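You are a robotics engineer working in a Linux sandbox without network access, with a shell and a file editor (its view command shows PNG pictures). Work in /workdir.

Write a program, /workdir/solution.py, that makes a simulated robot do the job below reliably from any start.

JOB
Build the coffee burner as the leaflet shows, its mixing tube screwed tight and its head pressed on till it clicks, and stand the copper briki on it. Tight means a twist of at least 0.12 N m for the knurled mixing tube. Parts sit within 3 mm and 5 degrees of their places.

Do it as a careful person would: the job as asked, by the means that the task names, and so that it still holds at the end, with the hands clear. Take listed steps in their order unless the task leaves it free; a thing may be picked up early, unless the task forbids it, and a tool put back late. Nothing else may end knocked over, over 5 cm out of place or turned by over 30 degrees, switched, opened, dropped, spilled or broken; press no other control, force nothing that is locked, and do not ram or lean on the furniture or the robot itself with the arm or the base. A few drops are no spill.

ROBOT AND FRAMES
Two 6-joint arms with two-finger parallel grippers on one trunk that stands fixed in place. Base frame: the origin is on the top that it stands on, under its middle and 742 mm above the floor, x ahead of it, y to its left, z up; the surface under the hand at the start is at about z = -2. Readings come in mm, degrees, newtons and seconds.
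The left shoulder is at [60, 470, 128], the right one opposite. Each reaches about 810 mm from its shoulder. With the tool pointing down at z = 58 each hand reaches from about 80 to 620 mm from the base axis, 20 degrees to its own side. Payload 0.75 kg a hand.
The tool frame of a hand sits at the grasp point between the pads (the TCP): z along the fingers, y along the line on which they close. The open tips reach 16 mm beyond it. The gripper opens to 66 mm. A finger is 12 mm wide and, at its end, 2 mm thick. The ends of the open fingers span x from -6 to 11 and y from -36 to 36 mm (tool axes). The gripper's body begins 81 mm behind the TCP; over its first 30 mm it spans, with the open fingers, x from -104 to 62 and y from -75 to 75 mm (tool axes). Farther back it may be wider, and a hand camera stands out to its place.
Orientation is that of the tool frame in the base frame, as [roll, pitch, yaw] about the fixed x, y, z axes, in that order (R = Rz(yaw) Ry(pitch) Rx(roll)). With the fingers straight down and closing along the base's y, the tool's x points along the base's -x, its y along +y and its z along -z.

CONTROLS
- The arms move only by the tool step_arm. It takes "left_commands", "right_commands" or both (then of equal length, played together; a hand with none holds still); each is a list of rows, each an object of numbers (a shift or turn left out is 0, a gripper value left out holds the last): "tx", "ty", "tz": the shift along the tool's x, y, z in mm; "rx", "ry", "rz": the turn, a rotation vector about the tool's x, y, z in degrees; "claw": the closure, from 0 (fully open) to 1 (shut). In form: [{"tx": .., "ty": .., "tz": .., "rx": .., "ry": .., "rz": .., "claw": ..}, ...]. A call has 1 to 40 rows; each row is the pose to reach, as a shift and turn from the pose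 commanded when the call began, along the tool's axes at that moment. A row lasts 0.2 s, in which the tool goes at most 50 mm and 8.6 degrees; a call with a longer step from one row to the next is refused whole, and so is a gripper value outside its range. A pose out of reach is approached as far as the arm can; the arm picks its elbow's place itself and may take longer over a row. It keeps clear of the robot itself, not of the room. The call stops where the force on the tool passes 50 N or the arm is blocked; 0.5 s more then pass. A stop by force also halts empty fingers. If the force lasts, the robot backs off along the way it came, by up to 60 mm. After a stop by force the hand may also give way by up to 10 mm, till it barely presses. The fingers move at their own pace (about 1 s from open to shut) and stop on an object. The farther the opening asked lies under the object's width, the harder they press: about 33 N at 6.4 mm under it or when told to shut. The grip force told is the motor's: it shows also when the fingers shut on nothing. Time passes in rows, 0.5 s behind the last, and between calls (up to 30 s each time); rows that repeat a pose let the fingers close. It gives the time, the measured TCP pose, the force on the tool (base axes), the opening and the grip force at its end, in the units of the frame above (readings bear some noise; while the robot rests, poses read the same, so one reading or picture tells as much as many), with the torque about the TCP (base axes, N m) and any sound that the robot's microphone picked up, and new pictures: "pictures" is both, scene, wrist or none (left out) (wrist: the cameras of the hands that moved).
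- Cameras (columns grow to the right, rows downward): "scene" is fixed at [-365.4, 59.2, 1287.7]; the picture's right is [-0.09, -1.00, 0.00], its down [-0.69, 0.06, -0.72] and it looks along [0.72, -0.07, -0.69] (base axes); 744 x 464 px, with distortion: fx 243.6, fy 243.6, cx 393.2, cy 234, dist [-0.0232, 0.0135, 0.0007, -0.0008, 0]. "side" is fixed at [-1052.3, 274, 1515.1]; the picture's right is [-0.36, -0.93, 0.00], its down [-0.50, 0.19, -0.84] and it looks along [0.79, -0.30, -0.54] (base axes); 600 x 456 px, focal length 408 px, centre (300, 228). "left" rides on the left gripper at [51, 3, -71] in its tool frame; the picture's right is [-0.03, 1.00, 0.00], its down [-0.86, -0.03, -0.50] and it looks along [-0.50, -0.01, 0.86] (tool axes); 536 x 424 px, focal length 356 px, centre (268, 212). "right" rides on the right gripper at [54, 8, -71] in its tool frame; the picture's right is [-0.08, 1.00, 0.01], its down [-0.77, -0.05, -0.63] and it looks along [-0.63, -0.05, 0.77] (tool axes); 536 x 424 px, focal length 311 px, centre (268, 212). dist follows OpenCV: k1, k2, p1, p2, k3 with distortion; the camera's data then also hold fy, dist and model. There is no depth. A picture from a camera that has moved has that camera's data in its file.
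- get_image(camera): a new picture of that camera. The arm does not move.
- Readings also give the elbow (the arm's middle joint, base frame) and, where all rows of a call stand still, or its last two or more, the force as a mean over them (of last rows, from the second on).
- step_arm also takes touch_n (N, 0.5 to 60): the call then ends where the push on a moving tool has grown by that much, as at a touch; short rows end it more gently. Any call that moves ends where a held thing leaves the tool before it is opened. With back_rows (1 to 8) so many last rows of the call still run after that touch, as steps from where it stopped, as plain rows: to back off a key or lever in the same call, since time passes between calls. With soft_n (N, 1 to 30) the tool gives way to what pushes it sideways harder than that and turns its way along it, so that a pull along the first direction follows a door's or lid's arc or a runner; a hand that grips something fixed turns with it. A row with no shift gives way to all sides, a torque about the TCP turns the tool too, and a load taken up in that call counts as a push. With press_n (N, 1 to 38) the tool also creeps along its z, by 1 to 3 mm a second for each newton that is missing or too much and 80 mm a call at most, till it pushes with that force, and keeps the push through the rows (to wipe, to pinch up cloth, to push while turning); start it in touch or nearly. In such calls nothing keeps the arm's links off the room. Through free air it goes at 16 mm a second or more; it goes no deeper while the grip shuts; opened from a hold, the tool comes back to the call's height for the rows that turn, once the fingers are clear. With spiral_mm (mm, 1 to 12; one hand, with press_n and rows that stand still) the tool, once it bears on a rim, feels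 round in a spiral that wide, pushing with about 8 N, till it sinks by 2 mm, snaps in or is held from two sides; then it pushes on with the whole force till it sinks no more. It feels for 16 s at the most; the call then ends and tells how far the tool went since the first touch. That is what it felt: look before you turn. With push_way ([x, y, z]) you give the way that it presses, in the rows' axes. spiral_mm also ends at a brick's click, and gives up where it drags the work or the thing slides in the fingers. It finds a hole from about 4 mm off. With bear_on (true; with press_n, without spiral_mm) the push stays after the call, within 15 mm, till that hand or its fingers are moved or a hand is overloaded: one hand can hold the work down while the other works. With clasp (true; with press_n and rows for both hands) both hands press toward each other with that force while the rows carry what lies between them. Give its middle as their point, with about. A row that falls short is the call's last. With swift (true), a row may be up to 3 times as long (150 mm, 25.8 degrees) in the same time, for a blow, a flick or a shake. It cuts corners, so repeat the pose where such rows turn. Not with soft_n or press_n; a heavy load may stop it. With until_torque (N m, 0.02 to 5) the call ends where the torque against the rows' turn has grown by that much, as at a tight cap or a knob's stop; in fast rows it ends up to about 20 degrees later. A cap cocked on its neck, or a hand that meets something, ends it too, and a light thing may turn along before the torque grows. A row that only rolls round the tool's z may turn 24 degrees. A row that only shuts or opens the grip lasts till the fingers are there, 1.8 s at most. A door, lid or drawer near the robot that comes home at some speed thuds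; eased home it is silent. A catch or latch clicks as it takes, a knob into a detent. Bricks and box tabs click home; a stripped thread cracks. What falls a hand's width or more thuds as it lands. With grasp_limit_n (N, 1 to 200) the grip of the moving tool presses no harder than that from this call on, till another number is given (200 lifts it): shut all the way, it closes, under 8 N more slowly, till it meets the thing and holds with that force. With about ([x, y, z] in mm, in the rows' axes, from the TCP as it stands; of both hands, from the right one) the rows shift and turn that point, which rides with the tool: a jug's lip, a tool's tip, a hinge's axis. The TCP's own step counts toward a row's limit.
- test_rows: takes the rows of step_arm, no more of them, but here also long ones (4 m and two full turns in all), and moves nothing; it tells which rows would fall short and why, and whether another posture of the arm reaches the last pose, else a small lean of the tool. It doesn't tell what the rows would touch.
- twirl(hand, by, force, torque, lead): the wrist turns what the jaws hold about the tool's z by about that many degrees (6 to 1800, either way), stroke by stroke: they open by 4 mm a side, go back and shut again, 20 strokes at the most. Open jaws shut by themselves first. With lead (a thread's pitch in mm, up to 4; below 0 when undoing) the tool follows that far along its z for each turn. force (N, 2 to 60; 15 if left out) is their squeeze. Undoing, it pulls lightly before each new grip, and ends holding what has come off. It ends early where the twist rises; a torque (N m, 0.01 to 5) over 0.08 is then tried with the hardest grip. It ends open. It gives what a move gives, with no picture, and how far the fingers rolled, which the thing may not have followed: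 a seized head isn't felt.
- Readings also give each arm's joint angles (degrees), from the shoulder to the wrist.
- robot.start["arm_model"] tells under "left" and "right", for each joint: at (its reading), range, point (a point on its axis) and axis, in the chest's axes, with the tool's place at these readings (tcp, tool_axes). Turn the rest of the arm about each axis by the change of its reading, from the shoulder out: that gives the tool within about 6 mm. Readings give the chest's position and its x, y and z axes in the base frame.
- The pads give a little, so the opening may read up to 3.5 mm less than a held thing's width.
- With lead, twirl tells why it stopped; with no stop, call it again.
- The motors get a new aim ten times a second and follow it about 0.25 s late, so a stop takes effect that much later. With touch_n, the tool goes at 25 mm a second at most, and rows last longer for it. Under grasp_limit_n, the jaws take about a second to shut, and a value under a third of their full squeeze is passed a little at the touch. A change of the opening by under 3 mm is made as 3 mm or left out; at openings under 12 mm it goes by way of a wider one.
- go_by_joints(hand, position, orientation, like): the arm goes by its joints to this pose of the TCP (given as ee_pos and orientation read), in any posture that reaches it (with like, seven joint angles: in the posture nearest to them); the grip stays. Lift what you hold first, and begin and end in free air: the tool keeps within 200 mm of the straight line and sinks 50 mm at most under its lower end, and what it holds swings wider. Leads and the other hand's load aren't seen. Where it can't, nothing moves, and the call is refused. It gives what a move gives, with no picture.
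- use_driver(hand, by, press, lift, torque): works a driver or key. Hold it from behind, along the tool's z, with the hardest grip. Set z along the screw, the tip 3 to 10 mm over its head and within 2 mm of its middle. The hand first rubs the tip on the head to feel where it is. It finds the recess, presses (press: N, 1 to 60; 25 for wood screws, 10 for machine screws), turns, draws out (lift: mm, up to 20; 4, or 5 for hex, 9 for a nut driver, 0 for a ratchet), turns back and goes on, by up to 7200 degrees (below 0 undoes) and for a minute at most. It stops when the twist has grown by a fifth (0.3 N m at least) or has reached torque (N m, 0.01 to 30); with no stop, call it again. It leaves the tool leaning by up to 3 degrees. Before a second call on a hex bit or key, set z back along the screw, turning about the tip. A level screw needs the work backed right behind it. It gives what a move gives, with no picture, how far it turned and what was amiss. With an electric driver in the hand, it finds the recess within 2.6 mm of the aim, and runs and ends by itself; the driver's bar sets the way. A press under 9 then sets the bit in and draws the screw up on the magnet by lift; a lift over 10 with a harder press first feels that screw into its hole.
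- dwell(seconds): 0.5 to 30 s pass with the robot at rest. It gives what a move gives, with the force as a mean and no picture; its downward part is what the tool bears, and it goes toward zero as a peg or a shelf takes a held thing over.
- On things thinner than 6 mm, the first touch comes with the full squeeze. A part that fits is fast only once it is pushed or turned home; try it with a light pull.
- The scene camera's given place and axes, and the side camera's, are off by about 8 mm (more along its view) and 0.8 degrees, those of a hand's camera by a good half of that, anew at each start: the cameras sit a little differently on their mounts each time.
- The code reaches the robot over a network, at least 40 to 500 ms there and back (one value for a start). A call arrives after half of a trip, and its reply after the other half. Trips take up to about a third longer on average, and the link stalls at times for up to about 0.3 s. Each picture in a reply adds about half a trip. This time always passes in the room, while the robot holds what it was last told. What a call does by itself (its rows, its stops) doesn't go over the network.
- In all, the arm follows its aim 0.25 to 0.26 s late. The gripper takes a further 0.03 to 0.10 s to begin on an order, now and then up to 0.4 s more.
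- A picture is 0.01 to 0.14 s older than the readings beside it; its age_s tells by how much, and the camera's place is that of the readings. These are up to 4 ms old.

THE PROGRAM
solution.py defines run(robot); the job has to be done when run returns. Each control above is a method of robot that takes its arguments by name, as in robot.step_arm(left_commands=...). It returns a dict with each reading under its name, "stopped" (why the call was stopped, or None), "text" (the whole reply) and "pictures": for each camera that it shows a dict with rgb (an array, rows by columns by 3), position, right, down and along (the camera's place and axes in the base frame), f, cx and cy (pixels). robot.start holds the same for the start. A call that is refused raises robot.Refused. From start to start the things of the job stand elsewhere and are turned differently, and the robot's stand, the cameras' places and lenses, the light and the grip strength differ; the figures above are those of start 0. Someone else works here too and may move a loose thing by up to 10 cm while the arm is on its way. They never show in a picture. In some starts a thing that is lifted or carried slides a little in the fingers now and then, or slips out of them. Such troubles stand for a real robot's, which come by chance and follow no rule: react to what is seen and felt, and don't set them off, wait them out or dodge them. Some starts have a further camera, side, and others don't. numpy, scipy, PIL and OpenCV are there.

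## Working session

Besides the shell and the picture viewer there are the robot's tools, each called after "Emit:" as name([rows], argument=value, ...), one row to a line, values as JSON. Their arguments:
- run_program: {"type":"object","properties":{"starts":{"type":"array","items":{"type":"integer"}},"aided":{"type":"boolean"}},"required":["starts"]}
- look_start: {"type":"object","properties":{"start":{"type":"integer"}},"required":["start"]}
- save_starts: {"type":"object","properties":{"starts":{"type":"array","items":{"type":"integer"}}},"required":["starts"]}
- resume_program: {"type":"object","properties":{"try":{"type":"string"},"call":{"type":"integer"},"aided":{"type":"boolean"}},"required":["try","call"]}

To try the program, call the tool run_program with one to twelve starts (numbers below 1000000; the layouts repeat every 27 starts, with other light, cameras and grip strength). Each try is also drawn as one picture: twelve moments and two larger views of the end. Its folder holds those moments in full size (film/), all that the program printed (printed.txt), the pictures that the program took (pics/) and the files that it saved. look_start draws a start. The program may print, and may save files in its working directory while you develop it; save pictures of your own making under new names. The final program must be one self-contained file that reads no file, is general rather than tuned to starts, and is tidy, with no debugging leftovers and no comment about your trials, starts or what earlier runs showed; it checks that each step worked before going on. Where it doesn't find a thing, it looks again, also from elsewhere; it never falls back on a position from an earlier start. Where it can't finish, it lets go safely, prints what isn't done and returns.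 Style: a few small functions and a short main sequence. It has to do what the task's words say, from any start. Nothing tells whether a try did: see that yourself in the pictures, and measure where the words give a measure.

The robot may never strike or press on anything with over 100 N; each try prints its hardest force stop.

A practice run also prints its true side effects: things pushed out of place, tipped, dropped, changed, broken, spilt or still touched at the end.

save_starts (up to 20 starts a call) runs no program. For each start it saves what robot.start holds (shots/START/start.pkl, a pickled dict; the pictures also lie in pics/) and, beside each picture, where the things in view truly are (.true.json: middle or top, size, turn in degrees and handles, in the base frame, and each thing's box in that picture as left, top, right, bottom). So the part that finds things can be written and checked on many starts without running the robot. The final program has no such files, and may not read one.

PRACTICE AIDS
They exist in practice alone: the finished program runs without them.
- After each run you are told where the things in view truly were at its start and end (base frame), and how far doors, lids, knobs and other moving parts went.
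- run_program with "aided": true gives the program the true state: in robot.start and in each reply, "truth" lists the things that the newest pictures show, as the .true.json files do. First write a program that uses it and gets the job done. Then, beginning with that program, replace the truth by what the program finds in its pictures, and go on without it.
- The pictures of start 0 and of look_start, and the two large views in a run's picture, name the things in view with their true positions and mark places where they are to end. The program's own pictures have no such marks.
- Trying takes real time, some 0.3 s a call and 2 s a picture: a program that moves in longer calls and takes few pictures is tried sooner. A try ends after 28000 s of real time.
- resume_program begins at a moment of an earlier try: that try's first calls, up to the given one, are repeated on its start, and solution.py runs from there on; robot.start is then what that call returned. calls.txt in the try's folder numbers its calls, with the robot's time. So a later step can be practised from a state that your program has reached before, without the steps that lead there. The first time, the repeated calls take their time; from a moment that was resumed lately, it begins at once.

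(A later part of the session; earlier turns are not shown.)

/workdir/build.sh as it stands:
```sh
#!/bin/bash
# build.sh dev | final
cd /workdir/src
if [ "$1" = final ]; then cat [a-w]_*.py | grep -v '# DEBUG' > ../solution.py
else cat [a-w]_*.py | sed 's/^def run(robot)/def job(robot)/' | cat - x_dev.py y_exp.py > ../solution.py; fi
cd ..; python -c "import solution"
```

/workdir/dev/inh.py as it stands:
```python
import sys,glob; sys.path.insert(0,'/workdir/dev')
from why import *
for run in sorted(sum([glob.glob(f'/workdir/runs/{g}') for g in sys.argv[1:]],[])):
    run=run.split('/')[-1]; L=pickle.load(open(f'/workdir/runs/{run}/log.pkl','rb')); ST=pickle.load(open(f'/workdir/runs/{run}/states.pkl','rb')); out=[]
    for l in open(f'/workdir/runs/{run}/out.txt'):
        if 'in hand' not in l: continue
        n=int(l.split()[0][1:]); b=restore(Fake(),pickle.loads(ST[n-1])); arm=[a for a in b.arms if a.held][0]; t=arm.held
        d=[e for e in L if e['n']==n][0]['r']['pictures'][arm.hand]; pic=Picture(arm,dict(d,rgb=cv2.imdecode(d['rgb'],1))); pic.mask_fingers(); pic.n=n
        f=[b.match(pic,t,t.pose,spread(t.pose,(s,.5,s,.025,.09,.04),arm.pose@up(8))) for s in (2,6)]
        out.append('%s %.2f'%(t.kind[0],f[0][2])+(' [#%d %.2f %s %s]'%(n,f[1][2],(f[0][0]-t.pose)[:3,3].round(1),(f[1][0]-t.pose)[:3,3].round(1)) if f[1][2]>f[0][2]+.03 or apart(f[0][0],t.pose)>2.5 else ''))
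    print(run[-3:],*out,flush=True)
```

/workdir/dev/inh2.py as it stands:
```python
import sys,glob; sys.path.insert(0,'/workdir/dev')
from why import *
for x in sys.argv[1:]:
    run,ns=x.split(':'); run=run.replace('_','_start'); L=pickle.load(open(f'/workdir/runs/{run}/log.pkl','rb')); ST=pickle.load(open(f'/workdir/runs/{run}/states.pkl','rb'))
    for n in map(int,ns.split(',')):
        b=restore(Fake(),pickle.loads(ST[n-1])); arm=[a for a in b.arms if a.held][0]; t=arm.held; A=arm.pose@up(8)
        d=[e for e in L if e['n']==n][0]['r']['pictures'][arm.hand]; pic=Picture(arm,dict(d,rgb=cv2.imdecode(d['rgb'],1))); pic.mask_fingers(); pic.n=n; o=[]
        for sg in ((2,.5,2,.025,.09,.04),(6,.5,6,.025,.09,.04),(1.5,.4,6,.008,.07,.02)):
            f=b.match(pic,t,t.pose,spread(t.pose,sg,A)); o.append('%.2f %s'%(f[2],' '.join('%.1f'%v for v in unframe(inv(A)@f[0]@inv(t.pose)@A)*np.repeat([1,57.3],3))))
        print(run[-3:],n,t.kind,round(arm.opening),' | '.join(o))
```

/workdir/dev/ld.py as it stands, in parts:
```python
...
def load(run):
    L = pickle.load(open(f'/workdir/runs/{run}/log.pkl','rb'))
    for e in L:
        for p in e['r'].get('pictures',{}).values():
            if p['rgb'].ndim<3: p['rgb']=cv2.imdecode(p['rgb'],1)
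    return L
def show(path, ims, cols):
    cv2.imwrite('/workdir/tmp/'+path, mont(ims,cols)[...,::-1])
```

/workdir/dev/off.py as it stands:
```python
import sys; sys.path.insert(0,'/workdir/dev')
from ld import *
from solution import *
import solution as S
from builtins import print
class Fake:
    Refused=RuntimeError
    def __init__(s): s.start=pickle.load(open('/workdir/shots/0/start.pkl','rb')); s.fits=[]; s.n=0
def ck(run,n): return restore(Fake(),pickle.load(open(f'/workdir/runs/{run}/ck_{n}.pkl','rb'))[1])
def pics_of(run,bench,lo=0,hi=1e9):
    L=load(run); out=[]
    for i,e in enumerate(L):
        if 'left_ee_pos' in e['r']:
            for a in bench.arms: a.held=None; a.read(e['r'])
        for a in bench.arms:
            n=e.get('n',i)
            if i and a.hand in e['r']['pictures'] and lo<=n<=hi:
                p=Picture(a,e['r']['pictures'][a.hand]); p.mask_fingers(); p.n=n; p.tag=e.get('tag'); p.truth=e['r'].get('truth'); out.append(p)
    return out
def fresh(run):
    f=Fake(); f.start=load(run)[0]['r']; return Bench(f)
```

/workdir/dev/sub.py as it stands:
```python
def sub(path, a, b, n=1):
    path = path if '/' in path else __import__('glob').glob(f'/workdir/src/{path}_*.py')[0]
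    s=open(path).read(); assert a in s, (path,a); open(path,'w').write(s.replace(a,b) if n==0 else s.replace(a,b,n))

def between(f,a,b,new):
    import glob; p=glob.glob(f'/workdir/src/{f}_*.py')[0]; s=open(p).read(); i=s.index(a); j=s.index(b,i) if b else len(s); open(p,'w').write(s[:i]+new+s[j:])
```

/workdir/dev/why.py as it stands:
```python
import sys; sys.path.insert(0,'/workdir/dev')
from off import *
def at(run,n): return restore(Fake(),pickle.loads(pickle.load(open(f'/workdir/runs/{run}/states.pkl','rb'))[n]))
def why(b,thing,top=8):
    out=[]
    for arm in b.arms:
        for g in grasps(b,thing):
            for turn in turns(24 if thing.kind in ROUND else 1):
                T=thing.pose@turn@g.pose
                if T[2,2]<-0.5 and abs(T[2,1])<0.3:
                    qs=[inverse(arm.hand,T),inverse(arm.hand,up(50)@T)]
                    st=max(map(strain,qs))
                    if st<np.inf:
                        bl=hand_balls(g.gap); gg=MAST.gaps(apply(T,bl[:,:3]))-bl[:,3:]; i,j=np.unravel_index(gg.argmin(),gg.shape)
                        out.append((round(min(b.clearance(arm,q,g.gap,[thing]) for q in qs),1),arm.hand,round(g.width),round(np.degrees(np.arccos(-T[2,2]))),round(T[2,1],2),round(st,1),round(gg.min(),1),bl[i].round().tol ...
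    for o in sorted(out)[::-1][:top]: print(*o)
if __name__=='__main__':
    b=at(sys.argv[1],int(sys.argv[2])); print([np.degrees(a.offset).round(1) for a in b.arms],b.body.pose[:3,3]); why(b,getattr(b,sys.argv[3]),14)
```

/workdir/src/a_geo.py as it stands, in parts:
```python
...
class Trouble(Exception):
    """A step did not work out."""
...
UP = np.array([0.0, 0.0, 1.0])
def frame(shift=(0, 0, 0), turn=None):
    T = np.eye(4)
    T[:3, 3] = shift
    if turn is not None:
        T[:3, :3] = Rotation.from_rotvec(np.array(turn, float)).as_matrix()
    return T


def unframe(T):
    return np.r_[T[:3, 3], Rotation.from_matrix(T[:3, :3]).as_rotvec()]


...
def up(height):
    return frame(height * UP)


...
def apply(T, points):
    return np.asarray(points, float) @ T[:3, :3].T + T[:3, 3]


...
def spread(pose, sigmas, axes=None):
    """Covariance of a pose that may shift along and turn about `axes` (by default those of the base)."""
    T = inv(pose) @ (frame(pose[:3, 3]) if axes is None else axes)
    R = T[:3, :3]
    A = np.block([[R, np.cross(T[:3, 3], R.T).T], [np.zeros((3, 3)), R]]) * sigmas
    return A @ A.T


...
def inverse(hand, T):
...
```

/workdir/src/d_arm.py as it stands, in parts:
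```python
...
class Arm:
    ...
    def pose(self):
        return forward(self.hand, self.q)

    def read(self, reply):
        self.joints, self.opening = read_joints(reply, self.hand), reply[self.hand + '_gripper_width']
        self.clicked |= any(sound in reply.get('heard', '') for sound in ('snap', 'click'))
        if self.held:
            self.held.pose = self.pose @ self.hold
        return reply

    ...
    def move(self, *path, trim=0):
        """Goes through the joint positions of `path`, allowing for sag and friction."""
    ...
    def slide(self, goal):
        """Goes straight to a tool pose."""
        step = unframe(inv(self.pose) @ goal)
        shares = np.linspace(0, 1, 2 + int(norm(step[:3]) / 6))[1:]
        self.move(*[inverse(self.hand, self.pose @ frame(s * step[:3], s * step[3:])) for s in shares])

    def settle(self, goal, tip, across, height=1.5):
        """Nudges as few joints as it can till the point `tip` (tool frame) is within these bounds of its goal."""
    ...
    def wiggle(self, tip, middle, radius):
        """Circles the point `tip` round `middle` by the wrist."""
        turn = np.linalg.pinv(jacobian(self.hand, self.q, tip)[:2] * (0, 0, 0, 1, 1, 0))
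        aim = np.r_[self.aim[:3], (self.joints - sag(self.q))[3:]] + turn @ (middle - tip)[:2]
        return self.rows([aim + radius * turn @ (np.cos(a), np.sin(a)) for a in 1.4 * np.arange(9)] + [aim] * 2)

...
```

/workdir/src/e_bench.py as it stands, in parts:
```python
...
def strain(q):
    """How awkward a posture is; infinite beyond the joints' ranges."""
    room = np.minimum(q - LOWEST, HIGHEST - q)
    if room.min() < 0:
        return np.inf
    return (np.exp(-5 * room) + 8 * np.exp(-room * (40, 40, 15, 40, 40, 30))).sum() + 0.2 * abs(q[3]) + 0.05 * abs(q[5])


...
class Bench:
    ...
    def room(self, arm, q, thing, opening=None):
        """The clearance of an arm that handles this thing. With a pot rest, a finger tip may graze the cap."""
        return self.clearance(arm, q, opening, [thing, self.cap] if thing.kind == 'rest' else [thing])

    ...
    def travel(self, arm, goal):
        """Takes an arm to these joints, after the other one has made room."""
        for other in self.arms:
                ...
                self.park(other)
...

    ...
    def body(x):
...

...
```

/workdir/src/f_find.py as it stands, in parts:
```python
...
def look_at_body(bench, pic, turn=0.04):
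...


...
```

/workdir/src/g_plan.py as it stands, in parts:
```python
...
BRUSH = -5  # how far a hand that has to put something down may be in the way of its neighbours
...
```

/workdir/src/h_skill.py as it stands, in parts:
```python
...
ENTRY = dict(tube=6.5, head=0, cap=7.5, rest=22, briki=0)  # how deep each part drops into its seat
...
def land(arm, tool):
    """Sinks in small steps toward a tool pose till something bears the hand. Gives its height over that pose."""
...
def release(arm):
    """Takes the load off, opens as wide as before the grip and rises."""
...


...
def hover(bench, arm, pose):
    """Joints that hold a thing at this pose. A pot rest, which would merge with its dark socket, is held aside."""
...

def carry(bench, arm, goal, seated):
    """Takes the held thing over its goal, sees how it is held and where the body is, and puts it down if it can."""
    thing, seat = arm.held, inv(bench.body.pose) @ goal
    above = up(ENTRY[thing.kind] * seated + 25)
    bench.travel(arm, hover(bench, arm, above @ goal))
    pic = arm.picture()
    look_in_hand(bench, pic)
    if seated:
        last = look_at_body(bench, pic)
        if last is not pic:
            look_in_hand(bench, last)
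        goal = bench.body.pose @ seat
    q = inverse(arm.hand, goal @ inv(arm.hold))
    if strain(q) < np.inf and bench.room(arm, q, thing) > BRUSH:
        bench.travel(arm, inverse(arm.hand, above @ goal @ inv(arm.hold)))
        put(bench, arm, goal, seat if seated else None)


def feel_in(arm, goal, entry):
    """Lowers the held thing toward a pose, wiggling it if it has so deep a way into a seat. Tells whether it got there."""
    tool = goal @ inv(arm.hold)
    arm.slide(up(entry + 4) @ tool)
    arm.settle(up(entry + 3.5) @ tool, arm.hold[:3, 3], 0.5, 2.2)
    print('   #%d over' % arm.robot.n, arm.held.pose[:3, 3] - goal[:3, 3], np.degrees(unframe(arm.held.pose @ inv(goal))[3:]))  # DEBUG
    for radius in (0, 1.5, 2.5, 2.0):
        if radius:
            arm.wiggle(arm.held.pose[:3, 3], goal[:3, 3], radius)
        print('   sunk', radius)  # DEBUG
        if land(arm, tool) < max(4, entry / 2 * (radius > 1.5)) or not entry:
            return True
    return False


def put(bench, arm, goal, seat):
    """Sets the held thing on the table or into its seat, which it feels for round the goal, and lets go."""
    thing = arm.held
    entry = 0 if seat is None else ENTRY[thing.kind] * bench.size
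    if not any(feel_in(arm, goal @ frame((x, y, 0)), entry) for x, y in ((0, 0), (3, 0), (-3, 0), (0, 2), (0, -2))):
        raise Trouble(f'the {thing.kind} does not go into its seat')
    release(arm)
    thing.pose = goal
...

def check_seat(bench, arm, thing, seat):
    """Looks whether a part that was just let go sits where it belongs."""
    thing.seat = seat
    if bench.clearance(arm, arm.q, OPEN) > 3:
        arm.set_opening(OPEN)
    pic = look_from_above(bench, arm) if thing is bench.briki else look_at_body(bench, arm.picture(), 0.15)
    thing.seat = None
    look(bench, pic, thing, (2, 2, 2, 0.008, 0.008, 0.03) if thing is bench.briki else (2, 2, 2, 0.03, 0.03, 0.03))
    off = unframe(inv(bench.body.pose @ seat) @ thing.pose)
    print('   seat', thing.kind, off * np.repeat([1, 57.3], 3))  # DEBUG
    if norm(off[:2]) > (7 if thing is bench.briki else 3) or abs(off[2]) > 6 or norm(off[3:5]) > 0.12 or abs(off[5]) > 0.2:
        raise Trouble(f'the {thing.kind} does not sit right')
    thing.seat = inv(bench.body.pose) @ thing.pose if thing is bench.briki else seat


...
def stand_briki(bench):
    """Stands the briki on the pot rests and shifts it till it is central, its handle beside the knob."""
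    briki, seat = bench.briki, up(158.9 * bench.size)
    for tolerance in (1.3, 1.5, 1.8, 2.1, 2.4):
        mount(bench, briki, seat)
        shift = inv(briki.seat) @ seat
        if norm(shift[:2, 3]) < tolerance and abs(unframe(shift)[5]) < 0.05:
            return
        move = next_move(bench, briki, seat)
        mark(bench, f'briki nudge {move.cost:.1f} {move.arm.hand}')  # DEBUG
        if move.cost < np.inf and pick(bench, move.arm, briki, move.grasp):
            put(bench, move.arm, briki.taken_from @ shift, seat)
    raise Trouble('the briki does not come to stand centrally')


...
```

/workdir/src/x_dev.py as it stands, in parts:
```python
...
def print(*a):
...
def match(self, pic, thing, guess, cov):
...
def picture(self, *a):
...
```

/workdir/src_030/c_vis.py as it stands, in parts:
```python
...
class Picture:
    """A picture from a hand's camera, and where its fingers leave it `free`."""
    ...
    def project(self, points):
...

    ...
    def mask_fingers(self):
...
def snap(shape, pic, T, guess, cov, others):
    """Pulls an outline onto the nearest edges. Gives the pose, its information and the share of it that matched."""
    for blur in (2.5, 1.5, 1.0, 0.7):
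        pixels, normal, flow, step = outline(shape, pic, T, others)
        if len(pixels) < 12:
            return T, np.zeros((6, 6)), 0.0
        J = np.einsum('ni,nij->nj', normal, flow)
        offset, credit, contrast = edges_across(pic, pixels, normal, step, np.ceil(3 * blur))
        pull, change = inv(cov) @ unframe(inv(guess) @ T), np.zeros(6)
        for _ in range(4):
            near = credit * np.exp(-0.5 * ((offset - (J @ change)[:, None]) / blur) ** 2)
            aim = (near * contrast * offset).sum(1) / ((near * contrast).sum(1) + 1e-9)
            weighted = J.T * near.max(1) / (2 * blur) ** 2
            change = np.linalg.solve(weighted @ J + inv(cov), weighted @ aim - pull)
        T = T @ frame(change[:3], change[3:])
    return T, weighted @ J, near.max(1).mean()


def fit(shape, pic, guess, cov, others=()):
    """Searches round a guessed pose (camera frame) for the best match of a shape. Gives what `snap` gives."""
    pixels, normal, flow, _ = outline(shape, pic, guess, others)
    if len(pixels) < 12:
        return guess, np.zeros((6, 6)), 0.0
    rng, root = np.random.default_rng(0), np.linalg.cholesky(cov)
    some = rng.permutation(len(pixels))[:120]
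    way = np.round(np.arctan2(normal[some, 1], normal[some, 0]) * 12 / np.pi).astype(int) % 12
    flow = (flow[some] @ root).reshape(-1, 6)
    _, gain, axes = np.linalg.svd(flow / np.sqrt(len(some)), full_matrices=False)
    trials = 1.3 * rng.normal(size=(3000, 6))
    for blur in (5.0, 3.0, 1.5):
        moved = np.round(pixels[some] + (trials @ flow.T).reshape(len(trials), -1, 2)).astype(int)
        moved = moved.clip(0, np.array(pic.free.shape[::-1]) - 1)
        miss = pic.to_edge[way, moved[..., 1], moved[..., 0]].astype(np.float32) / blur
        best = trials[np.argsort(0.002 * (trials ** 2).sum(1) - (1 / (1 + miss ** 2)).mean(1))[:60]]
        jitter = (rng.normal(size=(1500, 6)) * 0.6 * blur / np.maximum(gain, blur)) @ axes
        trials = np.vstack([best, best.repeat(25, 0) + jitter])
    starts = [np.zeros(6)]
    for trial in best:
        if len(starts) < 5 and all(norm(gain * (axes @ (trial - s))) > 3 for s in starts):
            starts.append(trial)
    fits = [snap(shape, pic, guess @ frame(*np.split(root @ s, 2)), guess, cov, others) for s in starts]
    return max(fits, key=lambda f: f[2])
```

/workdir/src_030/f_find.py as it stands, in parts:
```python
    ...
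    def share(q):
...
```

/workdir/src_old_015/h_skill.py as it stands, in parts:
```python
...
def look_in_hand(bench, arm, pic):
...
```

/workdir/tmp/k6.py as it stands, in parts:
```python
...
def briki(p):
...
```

View /workdir/tmp/a.png

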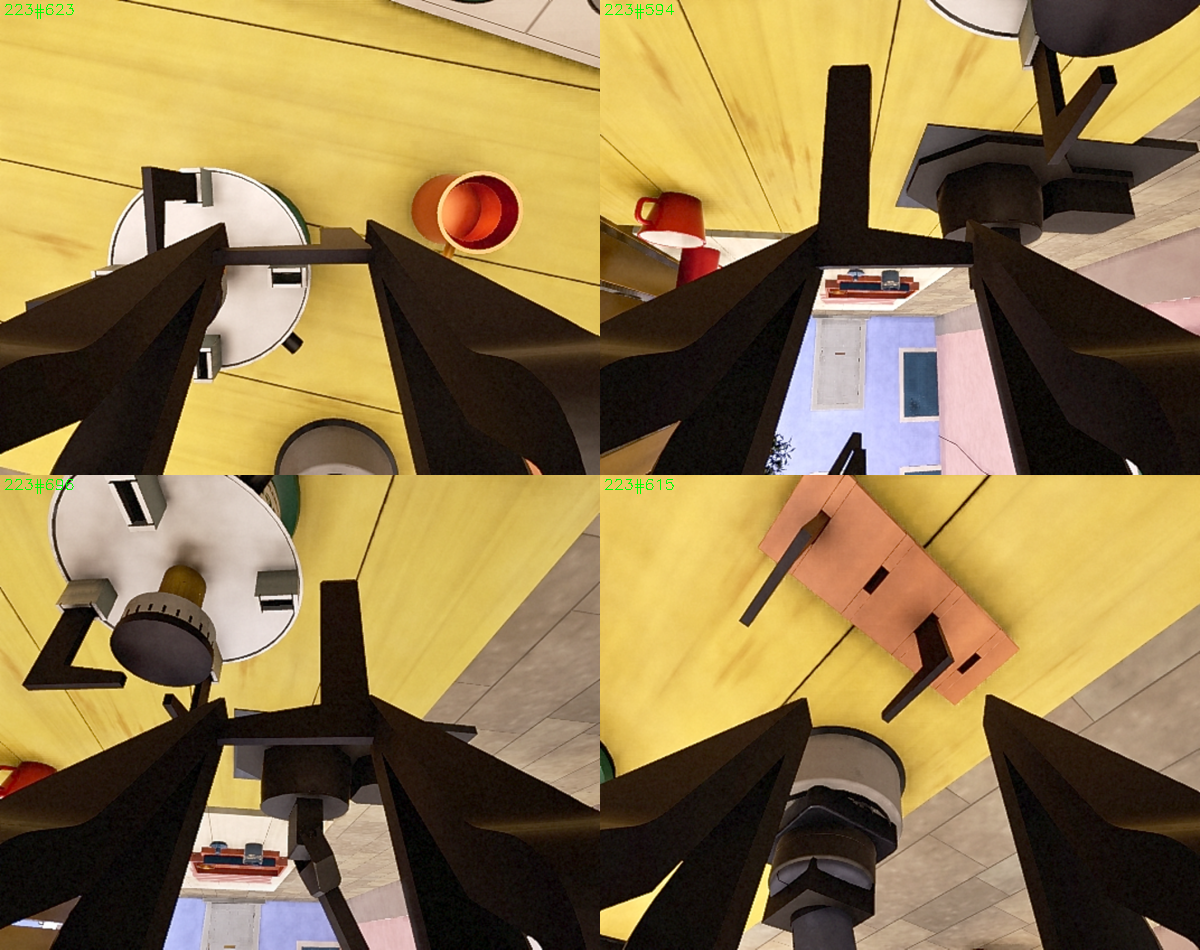

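```bash
cd /workdir && ./build.sh && python dev/inh2.py 034_223:623 && cat > tmp/t.py <<'E'
import sys; sys.path.insert(0,'/workdir/dev')
from why import *
from sh import draw, show
run='034_start223'; n=623
L=pickle.load(open(f'/workdir/runs/{run}/log.pkl','rb')); b=at(run,n-1); arm=[a for a in b.arms if a.held][0]; t=arm.held
d=[e for e in L if e['n']==n][0]['r']['pictures'][arm.hand]; rgb=cv2.imdecode(d['rgb'],1); pic=Picture(arm,dict(d,rgb=rgb)); pic.mask_fingers(); pic.n=n
print(d['age_s'], unframe(arm.hold), (inv(t.pose)@pic.pose)[:3,3])
f=b.match(pic,t,t.pose,spread(t.pose,(2,.4,2,.008,.08,.03),arm.pose@up(8))); print(f[2],(inv(f[0])@pic.pose)[:3,3])
ims=[]
for T in (t.pose,f[0]):
    im=cv2.resize(rgb[150:290,170:370],None,fx=4,fy=4,interpolation=cv2.INTER_CUBIC)
    for p in pic.project(apply(inv(pic.pose)@T,t.shape.points)): cv2.circle(im,tuple(((p-(170,150)+.5)*4).astype(int).tolist()),1,(255,0,255),-1)
    ims.append(im)
show('a.png',ims,2)
for e in L:
    if 618<=e['n']<=625: print(e['n'],e['r'].get('time'),[(x['centre'],x['yaw'],x['tilt']) for x in e['r'].get('truth',[]) if x['name']=='pot rest' and x['centre'][1]<100])
E
python tmp/t.py
```

```text
223 623 rest 40 0.93 -0.0 -0.1 -0.9 0.4 -0.3 0.2 | 0.95 0.7 -0.0 -1.9 0.4 -0.5 0.1 | 0.92 0.3 -0.0 -1.4 0.0 -0.4 -0.1
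0.054 [-23.34  14.43  63.61   1.98   1.98   0.43] [ -6.31  15.23 156.54]
0.9518902265935012 [ -6.13   1.97 158.85]
618 965.2 [([45.0, -127.0, 36.0], -89.0, 0), ([115.0, -126.0, 36.0], -89.0, 0)]
619 966.1 [([45.0, -127.0, 36.0], -89.0, 0), ([115.0, -126.0, 36.0], -89.0, 0)]
620 967.5 [([45.0, -128.0, 36.0], -89.0, 1), ([115.0, -126.0, 36.0], -89.0, 0)]
621 969.9 [([45.0, -129.0, 80.0], -89.0, 1), ([115.0, -127.0, 36.0], -88.0, 0)]
622 973.9 [([223.0, 66.0, 165.0], -78.0, 1), ([115.0, -127.0, 36.0], -88.0, 0)]
623 None [([223.0, 66.0, 165.0], -78.0, 1), ([115.0, -127.0, 36.0], -88.0, 0)]
624 976.1 [([193.0, 85.0, 167.0], -77.0, 9), ([115.0, -127.0, 36.0], -88.0, 0)]
625 977.6 [([194.0, 86.0, 141.0], -77.0, 8), ([115.0, -127.0, 36.0], -88.0, 0)]
```

View /workdir/tmp/a.png

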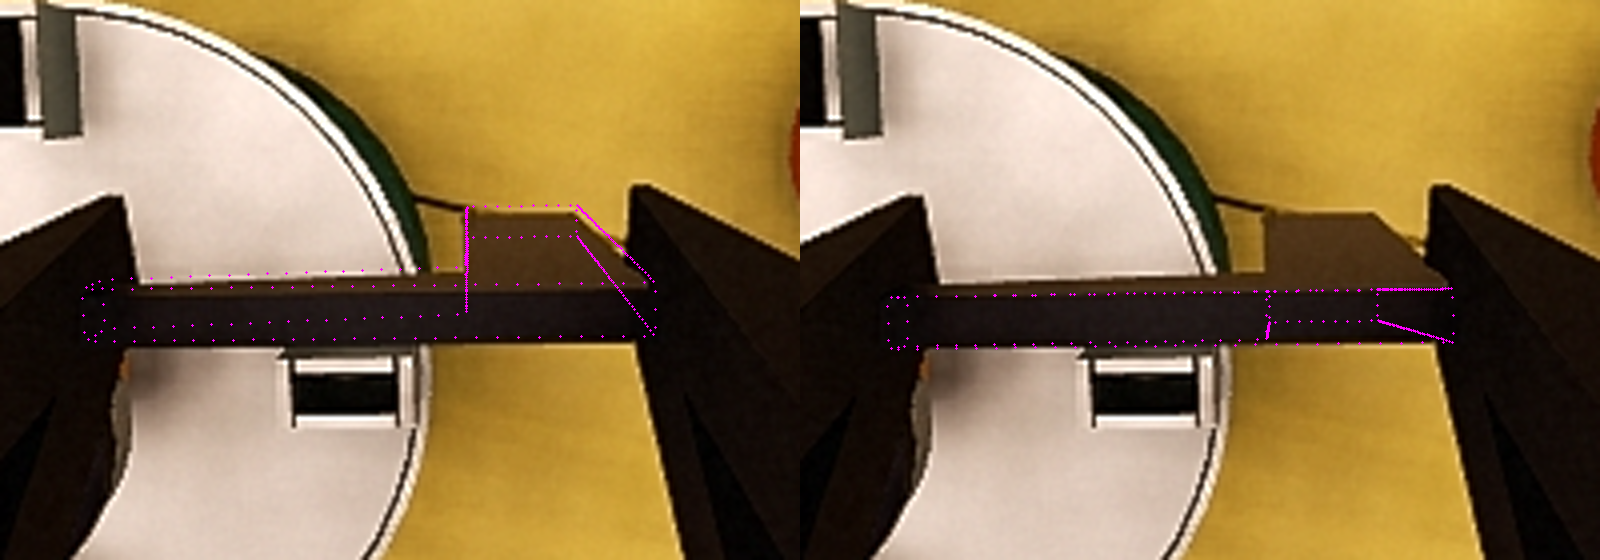

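```bash
cd /workdir && cat dev/ins.py; python dev/ins.py '03[0-4]*' rest 2>&1 | cut -c1-150 | tail -80
```

```text
"""ins.py glob kind: one line per placing"""
import sys,glob,re
for r in sorted(glob.glob(f'/workdir/runs/{sys.argv[1]}')):
    for blk in open(r+'/out.txt').read().split('== ')[1:]:
        h=blk.split('\n')[0].split()
        if h[1]!=sys.argv[2] or 'in hand' not in blk: continue
        f=lambda p:' '.join('%.1f'%float(x) if i or p[:4]=='seat' else x for i,x in enumerate(re.findall(r'-?\d+\.\d*',(re.findall(p+r'(.*)',blk) or [''])[-1])))
        print(r.split('start')[1],h[0],h[3],h[4][0],h[6],h[8],'| hand',f('in hand '+h[1]),'| tries',blk.count('sunk'),'|',f('look '+h[1])[:4],'seat',f('seat '+h[1]),'MISHAP' if 'Mishap' in blk else '')
206 #490 2.4 r 25 43.3 | hand 0.94 -0.2 -0.2 -0.8 0.0 0.3 -0.4 | tries 1 | 0.83 seat 0.9 0.8 0.3 -0.3 0.0 0.5 
206 #527 2.3 r 25 43.3 | hand 0.91 1.8 0.6 -0.2 0.8 -2.0 0.8 | tries 1 | 0.88 seat 0.4 -0.6 0.3 0.8 0.3 0.2 
206 #566 1.6 r 12 43.3 | hand 0.7 1.0 0.3 1.3 0.4 -1.7 -0.2 | tries 1 | 0.67 seat 0.2 0.3 1.6 -2.4 -1.9 0.6 
206 #595 2.2 r 0 43.3 | hand 0.91 -0.2 0.3 1.4 0.8 0.7 -0.1 | tries 1 | 0.75 seat 0.2 -0.0 0.7 0.3 -0.1 0.4 
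207 #510 4.4 r 41 43.2 | hand 0.88 -0.6 1.2 0.2 1.1 -0.3 0.1 | tries 1 | 0.66 seat -1.0 -1.4 -0.4 -0.6 -0.1 0.1 
207 #553 2.4 r 25 43.2 | hand 0.81 0.7 1.8 0.4 1.1 -0.7 0.1 | tries 2 | 0.77 seat -0.4 1.7 0.1 -0.6 -0.2 0.1 
207 #588 1.9 r 12 43.2 | hand 0.9 -0.6 0.7 0.1 0.7 0.5 -0.1 | tries 3 | 0.77 seat 0.5 -1.8 0.4 1.2 -0.7 0.7 
208 #474 3.5 l 25 42.9 | hand 0.78 -1.4 -0.2 0.3 -0.1 1.1 0.6 | tries 1 | 0.67 seat -0.8 0.4 -0.1 -0.1 -2.1 0.2 
208 #503 3.6 l 12 4.0 | hand 0.8 2.0 0.7 0.2 0.6 -1.1 0.5 | tries 4 | 0.71 seat -0.2 -0.1 0.3 -0.1 -1.9 0.5 
208 #543 2.7 r 25 42.9 | hand 0.74 2.2 0.8 0.7 0.6 -2.1 0.3 | tries 1 | 0.8  seat -0.4 1.0 1.0 -1.5 0.0 0.5 
208 #577 4.4 r 25 42.9 | hand 0.74 -1.0 1.2 -0.2 0.8 0.7 -0.1 | tries 1 | 0.79 seat 0.9 0.7 0.0 0.1 -0.1 0.4 
210 #459 1.6 r 12 41.5 | hand 0.89 -0.8 1.0 1.1 0.9 0.3 0.0 | tries 1 | 0.88 seat 0.1 0.0 0.9 -0.1 0.3 0.5 
210 #491 1.6 r 12 41.5 | hand 0.82 0.2 0.5 0.8 1.1 -0.3 -0.1 | tries 2 | 0.78 seat 0.6 0.5 1.5 -2.2 -0.1 0.4 
210 #520 1.6 r 12 41.5 | hand 0.8 -0.4 1.2 0.9 1.8 0.5 0.1 | tries 2 | 0.76 seat 0.4 -0.4 2.0 2.1 -0.3 -0.3 
210 #550 1.6 r 0 41.5 | hand 0.88 0.4 -1.1 1.4 -1.1 -0.9 -0.0 | tries 1 | 0.64 seat -0.7 0.1 0.9 -1.8 -1.6 0.4 
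211 #680 2.8 r 25 45.3 | hand 0.92 -2.8 1.4 0.0 1.2 2.3 0.2 | tries 1 | 0.71 seat -0.6 0.1 -2.6 -1.6 0.7 -0.9 
212 #436 1.7 r 0 43.8 | hand 0.88 1.1 -0.1 1.3 0.6 -1.2 0.3 | tries 2 | 0.79 seat 0.7 0.8 1.0 -1.4 -0.4 -0.0 
212 #468 1.4 r 0 43.8 | hand 0.91 0.9 -0.3 1.6 -0.3 -1.4 -0.0 | tries 1 | 0.73 seat 0.2 0.0 0.4 0.4 -0.0 -0.2 
212 #490 1.2 r 0 43.8 | hand 0.9 0.2 0.9 1.3 1.4 -0.1 0.1 | tries 2 | 0.86 seat 0.5 -0.9 0.6 2.2 -0.7 0.0 
212 #521 1.4 r 0 43.8 | hand 0.89 -1.3 0.2 1.0 0.1 1.4 -0.3 | tries 1 | 0.7  seat -0.6 -0.0 0.2 0.5 -1.7 -0.4 
213 #570 4.3 r 12 3.9 | hand 0.79 -0.2 1.0 0.9 1.1 0.2 0.5 | tries 1 | 0.83 seat 0.7 -0.5 0.1 0.1 -0.1 0.0 
213 #611 2.0 r 12 41.9 | hand 0.87 0.4 2.7 -3.2 3.0 -0.7 0.3 | tries 1 | 0.73 seat 0.2 1.0 1.1 -1.8 -2.5 0.7 
215 #369 4.9 l 25 3.1 | hand 0.83 -2.3 1.6 1.1 0.7 1.5 0.5 | tries 1 | 0.91 seat 0.3 -0.2 1.4 -0.4 0.1 0.0 
215 #411 4.0 l 25 3.1 | hand 0.82 0.8 1.2 -0.3 1.1 -0.7 0.3 | tries 3 | 0.79 seat 1.0 -0.6 -0.5 1.1 1.2 -0.3 
214 #411 4.7 r 41 4.1 | hand 0.98 -0.7 -0.3 -0.3 -0.3 0.6 -0.8 | tries 1 | 0.75 seat -0.7 0.4 -0.6 -0.3 -0.4 0.4 
214 #551 12.6 r 49 14.4 | hand 0.94 -0.0 0.0 -0.4 0.1 0.1 -0.1 | tries 1 | 0.81 seat -0.1 0.4 1.6 -0.8 0.1 -0.2 
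214 #638 21.9 r 90 14.4 | hand 0.96 0.5 0.1 -0.5 0.1 -0.2 0.0 | tries 1 | 0.89 seat  
214 #657 11.1 r 49 14.4 | hand 0.75 -0.3 0.0 -0.9 0.5 0.5 -0.4 | tries 0 | 0.87 seat  MISHAP
214 #717 11.6 r 47 13.2 | hand 0.75 0.1 0.1 0.0 0.5 -0.1 0.0 | tries 0 |  seat  MISHAP
214 #761 14.5 r 47 13.2 | hand 0.76 0.1 0.1 -0.0 0.2 -0.1 0.1 | tries 0 |  seat  MISHAP
214 #805 15.1 r 47 13.2 | hand 0.77 0.0 0.1 0.0 0.2 -0.0 -0.0 | tries 0 |  seat  MISHAP
216 #524 17.2 r 49 14.1 | hand 0.66 3.2 0.2 -1.3 0.3 -2.1 -0.2 | tries 0 | 0.9  seat  MISHAP
216 #595 8.1 r 46 12.8 | hand 0.67 -1.3 -0.1 -4.6 -0.3 3.0 0.2 | tries 0 |  seat  MISHAP
217 #206 5.2 r 25 3.8 | hand 0.99 -0.1 1.0 -0.1 1.4 0.1 0.1 | tries 3 | 0.87 seat 2.1 0.7 0.2 -0.1 1.9 -0.4 
217 #317 3.3 r 0 3.8 | hand 0.94 -0.9 -0.2 -1.0 -0.2 0.8 0.2 | tries 1 | 0.73 seat -1.2 -0.8 0.8 1.9 0.4 0.1 
217 #353 3.2 r 0 3.8 | hand 0.61 -2.3 -0.3 -0.4 -0.2 1.7 -0.2 | tries 3 | 0.75 seat -0.6 0.6 0.9 -3.7 2.8 0.0 
217 #389 23.0 r 110 13.4 | hand 0.98 -0.4 0.3 -0.0 0.3 0.4 -0.1 | tries 1 | 0.87 seat  
217 #413 11.7 r 49 13.4 | hand 0.81 0.0 0.0 -0.1 0.0 -0.0 0.0 | tries 0 | 0.85 seat  MISHAP
218 #310 4.7 r 25 4.3 | hand 0.78 -1.1 1.8 -1.7 2.2 1.4 -0.2 | tries 3 | 0.87 seat 0.3 2.4 1.2 -0.4 2.3 -0.2 
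218 #416 4.1 l 12 4.3 | hand 0.94 0.4 0.3 0.0 0.3 -0.3 -0.2 | tries 5 | 0.83 seat  MISHAP
218 #456 0.4 l 8 3.1 | hand 0.87 2.2 1.3 -1.2 1.9 -3.0 0.2 | tries 3 | 0.8  seat 0.2 1.0 1.7 -1.8 2.5 -0.1 
218 #495 4.6 l 12 4.3 | hand 0.89 -2.4 -1.5 -0.7 0.0 -0.1 -0.1 | tries 5 | 0.81 seat  MISHAP
218 #529 0.4 l 10 3.1 | hand 0.93 -1.2 -0.8 0.3 -0.5 0.8 -0.0 | tries 5 |  seat  MISHAP
218 #548 3.5 l 12 3.1 | hand 0.9 -1.1 -0.7 0.1 -0.5 0.8 0.0 | tries 5 |  seat  MISHAP
218 #566 6.5 l 14 3.1 | hand 0.88 1.7 0.7 -0.6 0.4 -1.1 -0.4 | tries 5 |  seat  MISHAP
218 #586 0.4 l 9 3.1 | hand 0.89 -0.0 0.0 -0.0 0.0 0.0 -0.0 | tries 5 |  seat  MISHAP
218 #620 3.4 l 7 3.1 | hand 0.88 -0.3 -0.1 0.1 -0.1 0.2 0.1 | tries 5 |  seat  MISHAP
218 #644 7.6 l 7 3.1 | hand 0.88 1.9 0.8 -1.4 1.2 -1.6 0.7 | tries 5 |  seat  MISHAP
218 #664 6.4 l 5 3.1 | hand 0.82 -0.3 0.1 0.9 -0.0 -0.4 0.1 | tries 5 |  seat  MISHAP
218 #688 10.6 l 5 3.1 | hand 0.83 0.1 0.3 0.1 0.2 -0.1 0.0 | tries 5 |  seat  MISHAP
218 #707 13.6 l 6 3.1 | hand 0.86 -0.1 0.9 0.2 0.7 0.1 -0.1 | tries 5 |  seat  MISHAP
218 #737 16.6 l 7 3.1 | hand 0.86 -1.1 -0.7 -1.0 -1.1 1.9 -0.1 | tries 3 | 0.55 seat -0.9 -6.1 -0.6 2.8 0.4 0.1 MISHAP
218 #774 4.4 l 12 4.3 | hand 0.93 -0.7 0.9 0.3 1.0 0.8 -0.1 | tries 6 | 0.56 seat  MISHAP
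219 #476 3.4 r 0 4.1 | hand 0.92 -1.9 0.4 0.2 0.4 1.0 -0.4 | tries 2 | 0.78 seat 0.4 0.6 1.0 -1.9 -0.7 0.1 
219 #522 9.4 r 0 4.1 | hand 0.87 -0.2 -0.7 -0.0 -0.6 0.3 -0.4 | tries 1 | 0.79 seat -0.0 -1.1 1.4 1.6 2.5 0.1 
219 #553 3.1 l 0 4.1 | hand 0.9 0.1 -1.7 -0.1 1.8 -0.4 0.6 | tries 1 | 0.76 seat 0.0 -1.6 -0.5 0.3 0.8 0.7 
219 #594 34.8 r 70 14.5 | hand 0.77 -0.6 -0.4 0.9 -2.2 1.4 0.4 | tries 1 | 0.95 seat  
219 #618 22.5 l 90 14.5 | hand 0.95 -0.1 -0.3 0.8 -0.2 0.2 -0.1 | tries 1 | 0.87 seat  
219 #640 11.8 l 49 14.5 | hand 0.68 -0.1 0.3 -0.0 0.2 -0.1 0.3 | tries 1 | 0.15 seat  MISHAP
220 #512 2.1 r 25 43.9 | hand 0.76 1.2 1.8 -0.2 1.0 -0.3 -1.0 | tries 1 | 0.8  seat 0.2 -0.7 0.8 0.5 -0.1 0.3 
220 #546 2.0 r 25 43.9 | hand 0.91 0.7 0.1 -0.1 0.1 -0.4 0.1 | tries 1 | 0.74 seat 0.2 0.8 0.1 0.1 -0.1 0.4 
220 #578 1.5 r 12 43.9 | hand 0.9 0.2 -0.5 1.4 -0.5 -0.3 0.3 | tries 1 | 0.68 seat -0.1 -1.2 0.1 -0.2 -0.3 -0.2 
220 #614 1.8 r 0 43.9 | hand 0.86 1.1 -0.0 1.6 0.2 -1.2 0.0 | tries 1 | 0.76 seat 0.4 0.8 1.1 -1.9 -0.3 -0.5 MISHAP
221 #461 2.0 r 0 40.1 | hand 0.92 0.3 -0.4 -2.6 0.3 -1.6 0.3 | tries 1 | 0.74 seat 0.3 -1.2 0.7 1.3 -0.1 -0.3 
221 #492 3.2 r 0 40.1 | hand 0.89 -0.1 -1.4 1.2 -1.2 -0.0 -0.1 | tries 1 | 0.8  seat 0.4 0.7 -0.1 -0.1 0.0 -0.6 
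221 #526 2.9 r 12 40.1 | hand 0.87 1.1 -1.6 0.9 -0.6 -0.5 -0.3 | tries 1 | 0.75 seat 0.2 -1.5 0.7 1.5 -0.0 -0.0 
221 #559 4.1 r 12 40.1 | hand 0.85 1.3 1.3 -3.8 0.9 -1.6 0.0 | tries 1 | 0.79 seat 0.9 0.9 1.0 -1.8 -0.4 -0.3 MISHAP
222 #387 3.5 r 12 39.7 | hand 0.83 0.6 0.4 1.1 0.7 -1.3 0.1 | tries 3 | 0.73 seat 0.5 0.2 1.8 -2.1 -0.4 -0.0 
222 #425 6.9 r 41 3.7 | hand 0.89 1.7 1.0 -0.3 0.8 -1.2 -0.0 | tries 3 | 0.88 seat 0.0 0.3 1.2 -0.5 0.1 0.2 
222 #460 3.8 r 12 39.7 | hand 0.82 -0.9 0.5 1.1 1.0 1.1 -0.5 | tries 1 | 0.71 seat 0.4 -0.1 1.8 2.3 -2.9 -0.5 
222 #484 6.7 r 41 3.7 | hand 0.81 -0.1 0.5 -0.5 0.2 0.0 0.1 | tries 1 | 0.92 seat 0.5 -0.1 0.7 -0.2 0.3 0.1 MISHAP
223 #524 6.4 r 25 41.3 | hand 0.81 -1.3 2.7 -1.5 2.7 1.2 -0.4 | tries 1 | 0.77 seat -0.1 0.4 1.3 0.5 -0.4 -0.5 
223 #553 1.2 l 0 41.3 | hand 0.92 -0.8 0.2 1.2 0.0 1.3 0.1 | tries 1 | 0.79 seat 0.5 0.3 -0.1 -0.0 0.2 0.2 
223 #579 3.5 r 41 41.3 | hand 0.79 -0.0 0.4 -0.6 -0.0 0.1 -0.6 | tries 1 | 0.67 seat 0.2 0.8 0.3 -0.7 -0.2 -0.0 
223 #610 3.5 r 25 41.3 | hand 0.95 -10.5 -2.2 -0.2 -1.8 8.5 0.2 | tries 1 | 0.14 seat  MISHAP
223 #684 2.0 r 25 41.3 | hand 0.8 -1.2 2.4 -1.5 2.7 1.1 -0.2 | tries 1 | 0.8  seat 0.4 -0.3 1.9 1.7 -0.4 0.1 
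223 #708 25.5 l 90 13.6 | hand 0.83 0.6 -0.2 1.1 -0.9 -3.3 0.2 | tries 1 | 0.81 seat  
223 #737 12.5 l 49 13.6 | hand 0.89 0.1 -0.0 -0.0 0.0 -0.0 0.2 | tries 5 | 0.1  seat  MISHAP
```

```bash
cd /workdir && python - <<'E'
import sys; sys.path.insert(0,'dev')
from sub import sub, between
f='src/c_vis.py'
sub(f,'Gives the pose, its information and the share of it that matched."""','Gives the pose, its information and how well each point matched."""')
sub(f,"            return T, np.zeros((6, 6)), 0.0\n        J =","            return T, np.zeros((6, 6)), np.zeros(1)\n        J =")
sub(f,"return T, weighted @ J, near.max(1).mean()","return T, weighted @ J, near.max(1)")
sub(f,'for the best match of a shape. Gives what `snap` gives."""','for a shape. Gives its pose, information and matched share."""')
sub(f,"    return max(fits, key=lambda f: f[2])\n","    T, info, matched = max(fits, key=lambda f: (f[2] - 0.2).sum())\n    return T, info, matched.mean()\n")
f='src/h_skill.py'
s=open(f).read()
a=s.index('def carry('); b=s.index('def check_seat(')
s=s[:a]+'''def carry(bench, arm, goal, seated):
    """Takes the held thing over its goal, sees how it is held and where the body is, and puts it down if it can."""
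    thing, seat = arm.held, inv(bench.body.pose) @ goal
    entry = ENTRY[thing.kind] * bench.size * seated
    for aside in (0, 2, -2, 3.5, -3.5):
        bench.travel(arm, hover(bench, arm, up(entry + 25) @ goal))
        pic = arm.picture()
        look_in_hand(bench, pic)
        if seated:
            last = look_at_body(bench, pic)
            if last is not pic:
                look_in_hand(bench, last)
            goal = bench.body.pose @ seat
        tool = goal @ inv(arm.hold)
        q = inverse(arm.hand, tool)
        if strain(q) == np.inf or bench.room(arm, q, thing) < BRUSH:
            return
        bench.travel(arm, inverse(arm.hand, up(entry + 25) @ tool))
        if feel_in(arm, frame(aside * np.cross(UP, tool[:3, 1])) @ goal, entry):
            return let_go(bench, arm, goal, seat if seated else None)
        arm.slide(up(25) @ arm.pose)
    raise Trouble(f'the {thing.kind} does not go into its seat')


def feel_in(arm, goal, entry):
    """Lowers the held thing toward a pose, wiggling it if it has so deep a way into a seat. Tells whether it got there."""
    tool = goal @ inv(arm.hold)
    arm.slide(up(entry + 4) @ tool)
    arm.settle(up(entry + 3.5) @ tool, arm.hold[:3, 3], 0.5, 2.2)
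    print('   #%d over' % arm.robot.n, arm.held.pose[:3, 3] - goal[:3, 3], np.degrees(unframe(arm.held.pose @ inv(goal))[3:]))  # DEBUG
    for radius in (0, 1.5, 2.5, 2.0):
        if radius:
            arm.wiggle(arm.held.pose[:3, 3], goal[:3, 3], radius)
        print('   sunk', radius)  # DEBUG
        height = land(arm, tool)
        if height < max(4, entry / 2 * (radius > 1.5)) or not entry:
            return True
        if height > entry / 2 and norm((arm.held.pose - goal)[:2, 3]) > 3:
            break
    return False


def let_go(bench, arm, pose, seat):
    thing = arm.held
    release(arm)
    thing.pose = pose
    if seat is not None:
        check_seat(bench, arm, thing, seat)


'''+s[b:]
s=s.replace("""            put(bench, move.arm, briki.taken_from @ shift, seat)
""","""            feel_in(move.arm, briki.taken_from @ shift, 0)
            let_go(bench, move.arm, briki.taken_from @ shift, seat)
""")
open(f,'w').write(s)
E
./build.sh; grep -h -B1 -A3 "sunk [12]" runs/03[04]_start2{07,10,12,22}/out.txt 2>/dev/null | grep -v over | cut -c1-60 | head -70; python dev/inh.py '034*'; cat dev/det2.py
```

```text
   #576 sunk 0 [ 0.06 -0.58 21.24] [-0.6  -0.07  0.22] [-3.3
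   #578 sunk 1.5 [ 0.66  1.46 12.38] [-0.83  0.17  0.01] [1.
   #579 down [0.47 1.09 4.46] [-1.47  0.52 -0.03] [-2.7, -4.
   #580 down [0.65 1.27 0.85] [-1.72  0.63 -0.04] [-1.5, -2.
   #581 down [0.64 1.3  0.85] [-1.71  0.63 -0.03] [-1.3, -1.
--
   #609 down [-0.89  0.08  4.56] [-2.05  0.55  0.31] [-2.0, 
   #611 sunk 1.5 [-0.78  0.16  4.65] [-2.14  0.57  0.32] [-2
   #612 down [-0.8   0.58  4.67] [-2.04  0.63  0.28] [1.1, 2
   #614 sunk 2.5 [-0.53  0.8   4.45] [-2.11  0.58  0.22] [-0
   #615 down [-0.54  0.84  4.45] [-2.11  0.58  0.22] [0.7, 1
   #620 look body 0.8 [-0.11  0.24  0.07] [ 0.09 -0.02 -0.01
   #620 look rest 0.77 [-0.86  1.65  0.38] [-1.37  0.42  0.6
--
   #512 down [ 0.74 -0.46  4.81] [-2.88  0.86 -0.19] [-1.9, 
   #514 sunk 1.5 [ 0.2  -2.47  2.75] [-3.46  1.29 -0.21] [-1
   #515 down [ 0.19 -2.27  2.93] [-3.55  1.33 -0.2 ] [-2.3, 
   #520 look body 0.84 [ 0.22 -0.52  0.18] [ 0.03  0.1  -0.7
   #520 look rest 0.78 [0.61 0.5  1.53] [-2.22 -0.28  0.37]
--
   #542 down [-0.47 -0.96  4.24] [-2.51  0.43 -0.04] [-0.4, 
   #544 sunk 1.5 [-0.54 -1.29  2.99] [-2.88  0.5  -0.13] [-0
   #545 down [-0.33 -1.41  2.9 ] [-2.92  0.43 -0.12] [-0.2, 
   #550 look body 0.77 [-0.4  -0.35 -0.19] [0.07 0.   0.2 ]
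   #550 look rest 0.76 [-0.45  0.4   1.96] [-2.15  0.07 -0.2
--
   #458 down [-0.83 -0.06  5.81] [-2.5   1.39 -0.1 ] [-2.6, 
   #460 sunk 1.5 [-0.74 -0.56  3.51] [-3.07  1.45 -0.  ] [-3
   #461 down [-1.11 -1.34  3.33] [-3.56  1.69 -0.01] [-3.1, 
   #466 look body 0.88 [-0.24  1.13 -0.03] [ 0.05 -0.02 -0.3
   #468 look rest 0.79 [0.93 0.53 1.03] [-1.47  0.12 -0.02]
--
   #511 down [ 0.14 -1.47  5.39] [-3.01  0.75 -0.02] [-2.3, 
   #513 sunk 1.5 [-0.4  -1.32  3.67] [-3.32  1.03 -0.08] [-2
   #514 down [-0.52 -1.79  3.1 ] [-3.61  1.12 -0.08] [-1.4, 
   #519 look body 0.89 [ 0.34 -0.15  0.01] [ 0.02 -0.03  0.2
   #521 look rest 0.86 [-0.16  0.99  0.64] [-1.84  1.3   0.0
--
      #416 land 4.9 [-0.64 -0.37]
   sunk 1.5
      #418 land 5.1 [0.03 0.86]
   sunk 2.5
      #420 land 5.0 [-0.1   0.63]
   #425 look body 0.82 [-0.16  2.89  0.41] [-0.   -0.06 -0.3
   #425 look rest 0.73 [ 0.43 -0.29  1.8 ] [-1.33  1.7  -0.0
--
      #446 land 20.1 [-0.6  -0.29]
   sunk 1.5
      #448 land 20.2 [1.19 1.03]
   sunk 2.5
      #450 land 4.8 [ 2.07 -1.28]
      #451 land 4.4 [ 1.87 -1.  ]
   #458 look body 0.76 [-1.09 -2.41 -0.28] [-0.   -0.01 -0.8
220 t 0.55 t 0.75 h 0.83 c 0.92 r 0.75 r 0.92 r 0.96 r 0.88
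221 t 0.79 h 0.67 c 0.95 r 0.92 [#474 0.94 [ 0.3 -0.5 -2.6] [ 0.8 -0.3 -4.2]] r 0.92 r 0.88 r 0.85 [#570 0.87 [ 1.3  1.4 -3.7] [ 1.6  1.4 -4.5]]
222 t 0.98 h 0.70 c 0.98 r 0.83 r 0.93 [#439 0.95 [ 1.7  1.8 -0.1] [ 3.   2.6 -0.4]] r 0.89 r 0.84 r 0.73 r 0.81
223 t 0.61 t 0.84 [#147 0.85 [-2.8 -0.8  0.9] [-2.8 -0.8  0.9]] t 0.79 h 0.73 c 0.95 r 0.82 [#537 0.82 [-1.4  2.7 -1.5] [-1.4  2.7 -1.6]] r 0.93 r 0.81 r 0.80 r 0.93 r 0.82 [#696 0.82 [-1.4  2.5 -1.6] [-1.4  2.5 -1.7]] r 0.84 r 0.90 [#752 0.91 [ 3.2  1.3 -0.6] [ 3.1  1.3 -0.6]] r 0.89
"""det2.py glob: offline rerun of the first search"""
import sys,glob,time; sys.path.insert(0,'/workdir/dev')
from det import *
S.print=lambda *a:S._out.append(' '.join(map(str,a))); S.report=lambda *a:0
for run in sorted(sum([glob.glob(f'/workdir/runs/{g}') for g in sys.argv[1:]],[])):
    run=run.split('/')[-1]; b,P,tr=setup(run); t0=time.time(); S._out.clear(); out=[]
    for t in b.kit: t.lost=False
    try:
        search(b,P[:16],b.body,doubt=18); b.leaflet.pose=next(table_poses(b,P[:16],b.leaflet))[0]
        for rest,y in zip(b.rests,(-54,-18,18,54)): rest.slot=b.size*np.array([0,y,5])
        for t in b.kit: t.lost=t.pose is None and t.slot is None
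        b.overview=P[:16]; find_lost(b)
    except Trouble as e: out.append(str(e))
    for t in b.kit[:6]+[b.leaflet]:
        if t.pose is None or tr[t.kind] is None: continue
        m=t.shape.pieces[0].mean(0) if t.kind!='tube' else 20*UP; sc=[l.split()[2] for l in S._out if l.split()[:2]==['search',t.kind]]
        yaw=np.degrees(unframe(t.pose@inv(tr[t.kind]))[5]) if t.kind in('briki','rack','leaflet') else 0
        out.append('%s %s d%.0f'%(t.kind[:2],'/'.join(sc),norm(apply(t.pose,m)-apply(tr[t.kind],m)))+(' y%.0f'%yaw if abs(yaw)>3 else ''))
    print(run[-3:],' | '.join(out),'%.0fs'%(time.time()-t0),flush=True)
```

```bash
cd /workdir && (timeout 1500 python dev/det2.py '034*' '030*' > tmp/det2.txt 2>&1 &); sleep 1; echo ok
```

```text
ok
```

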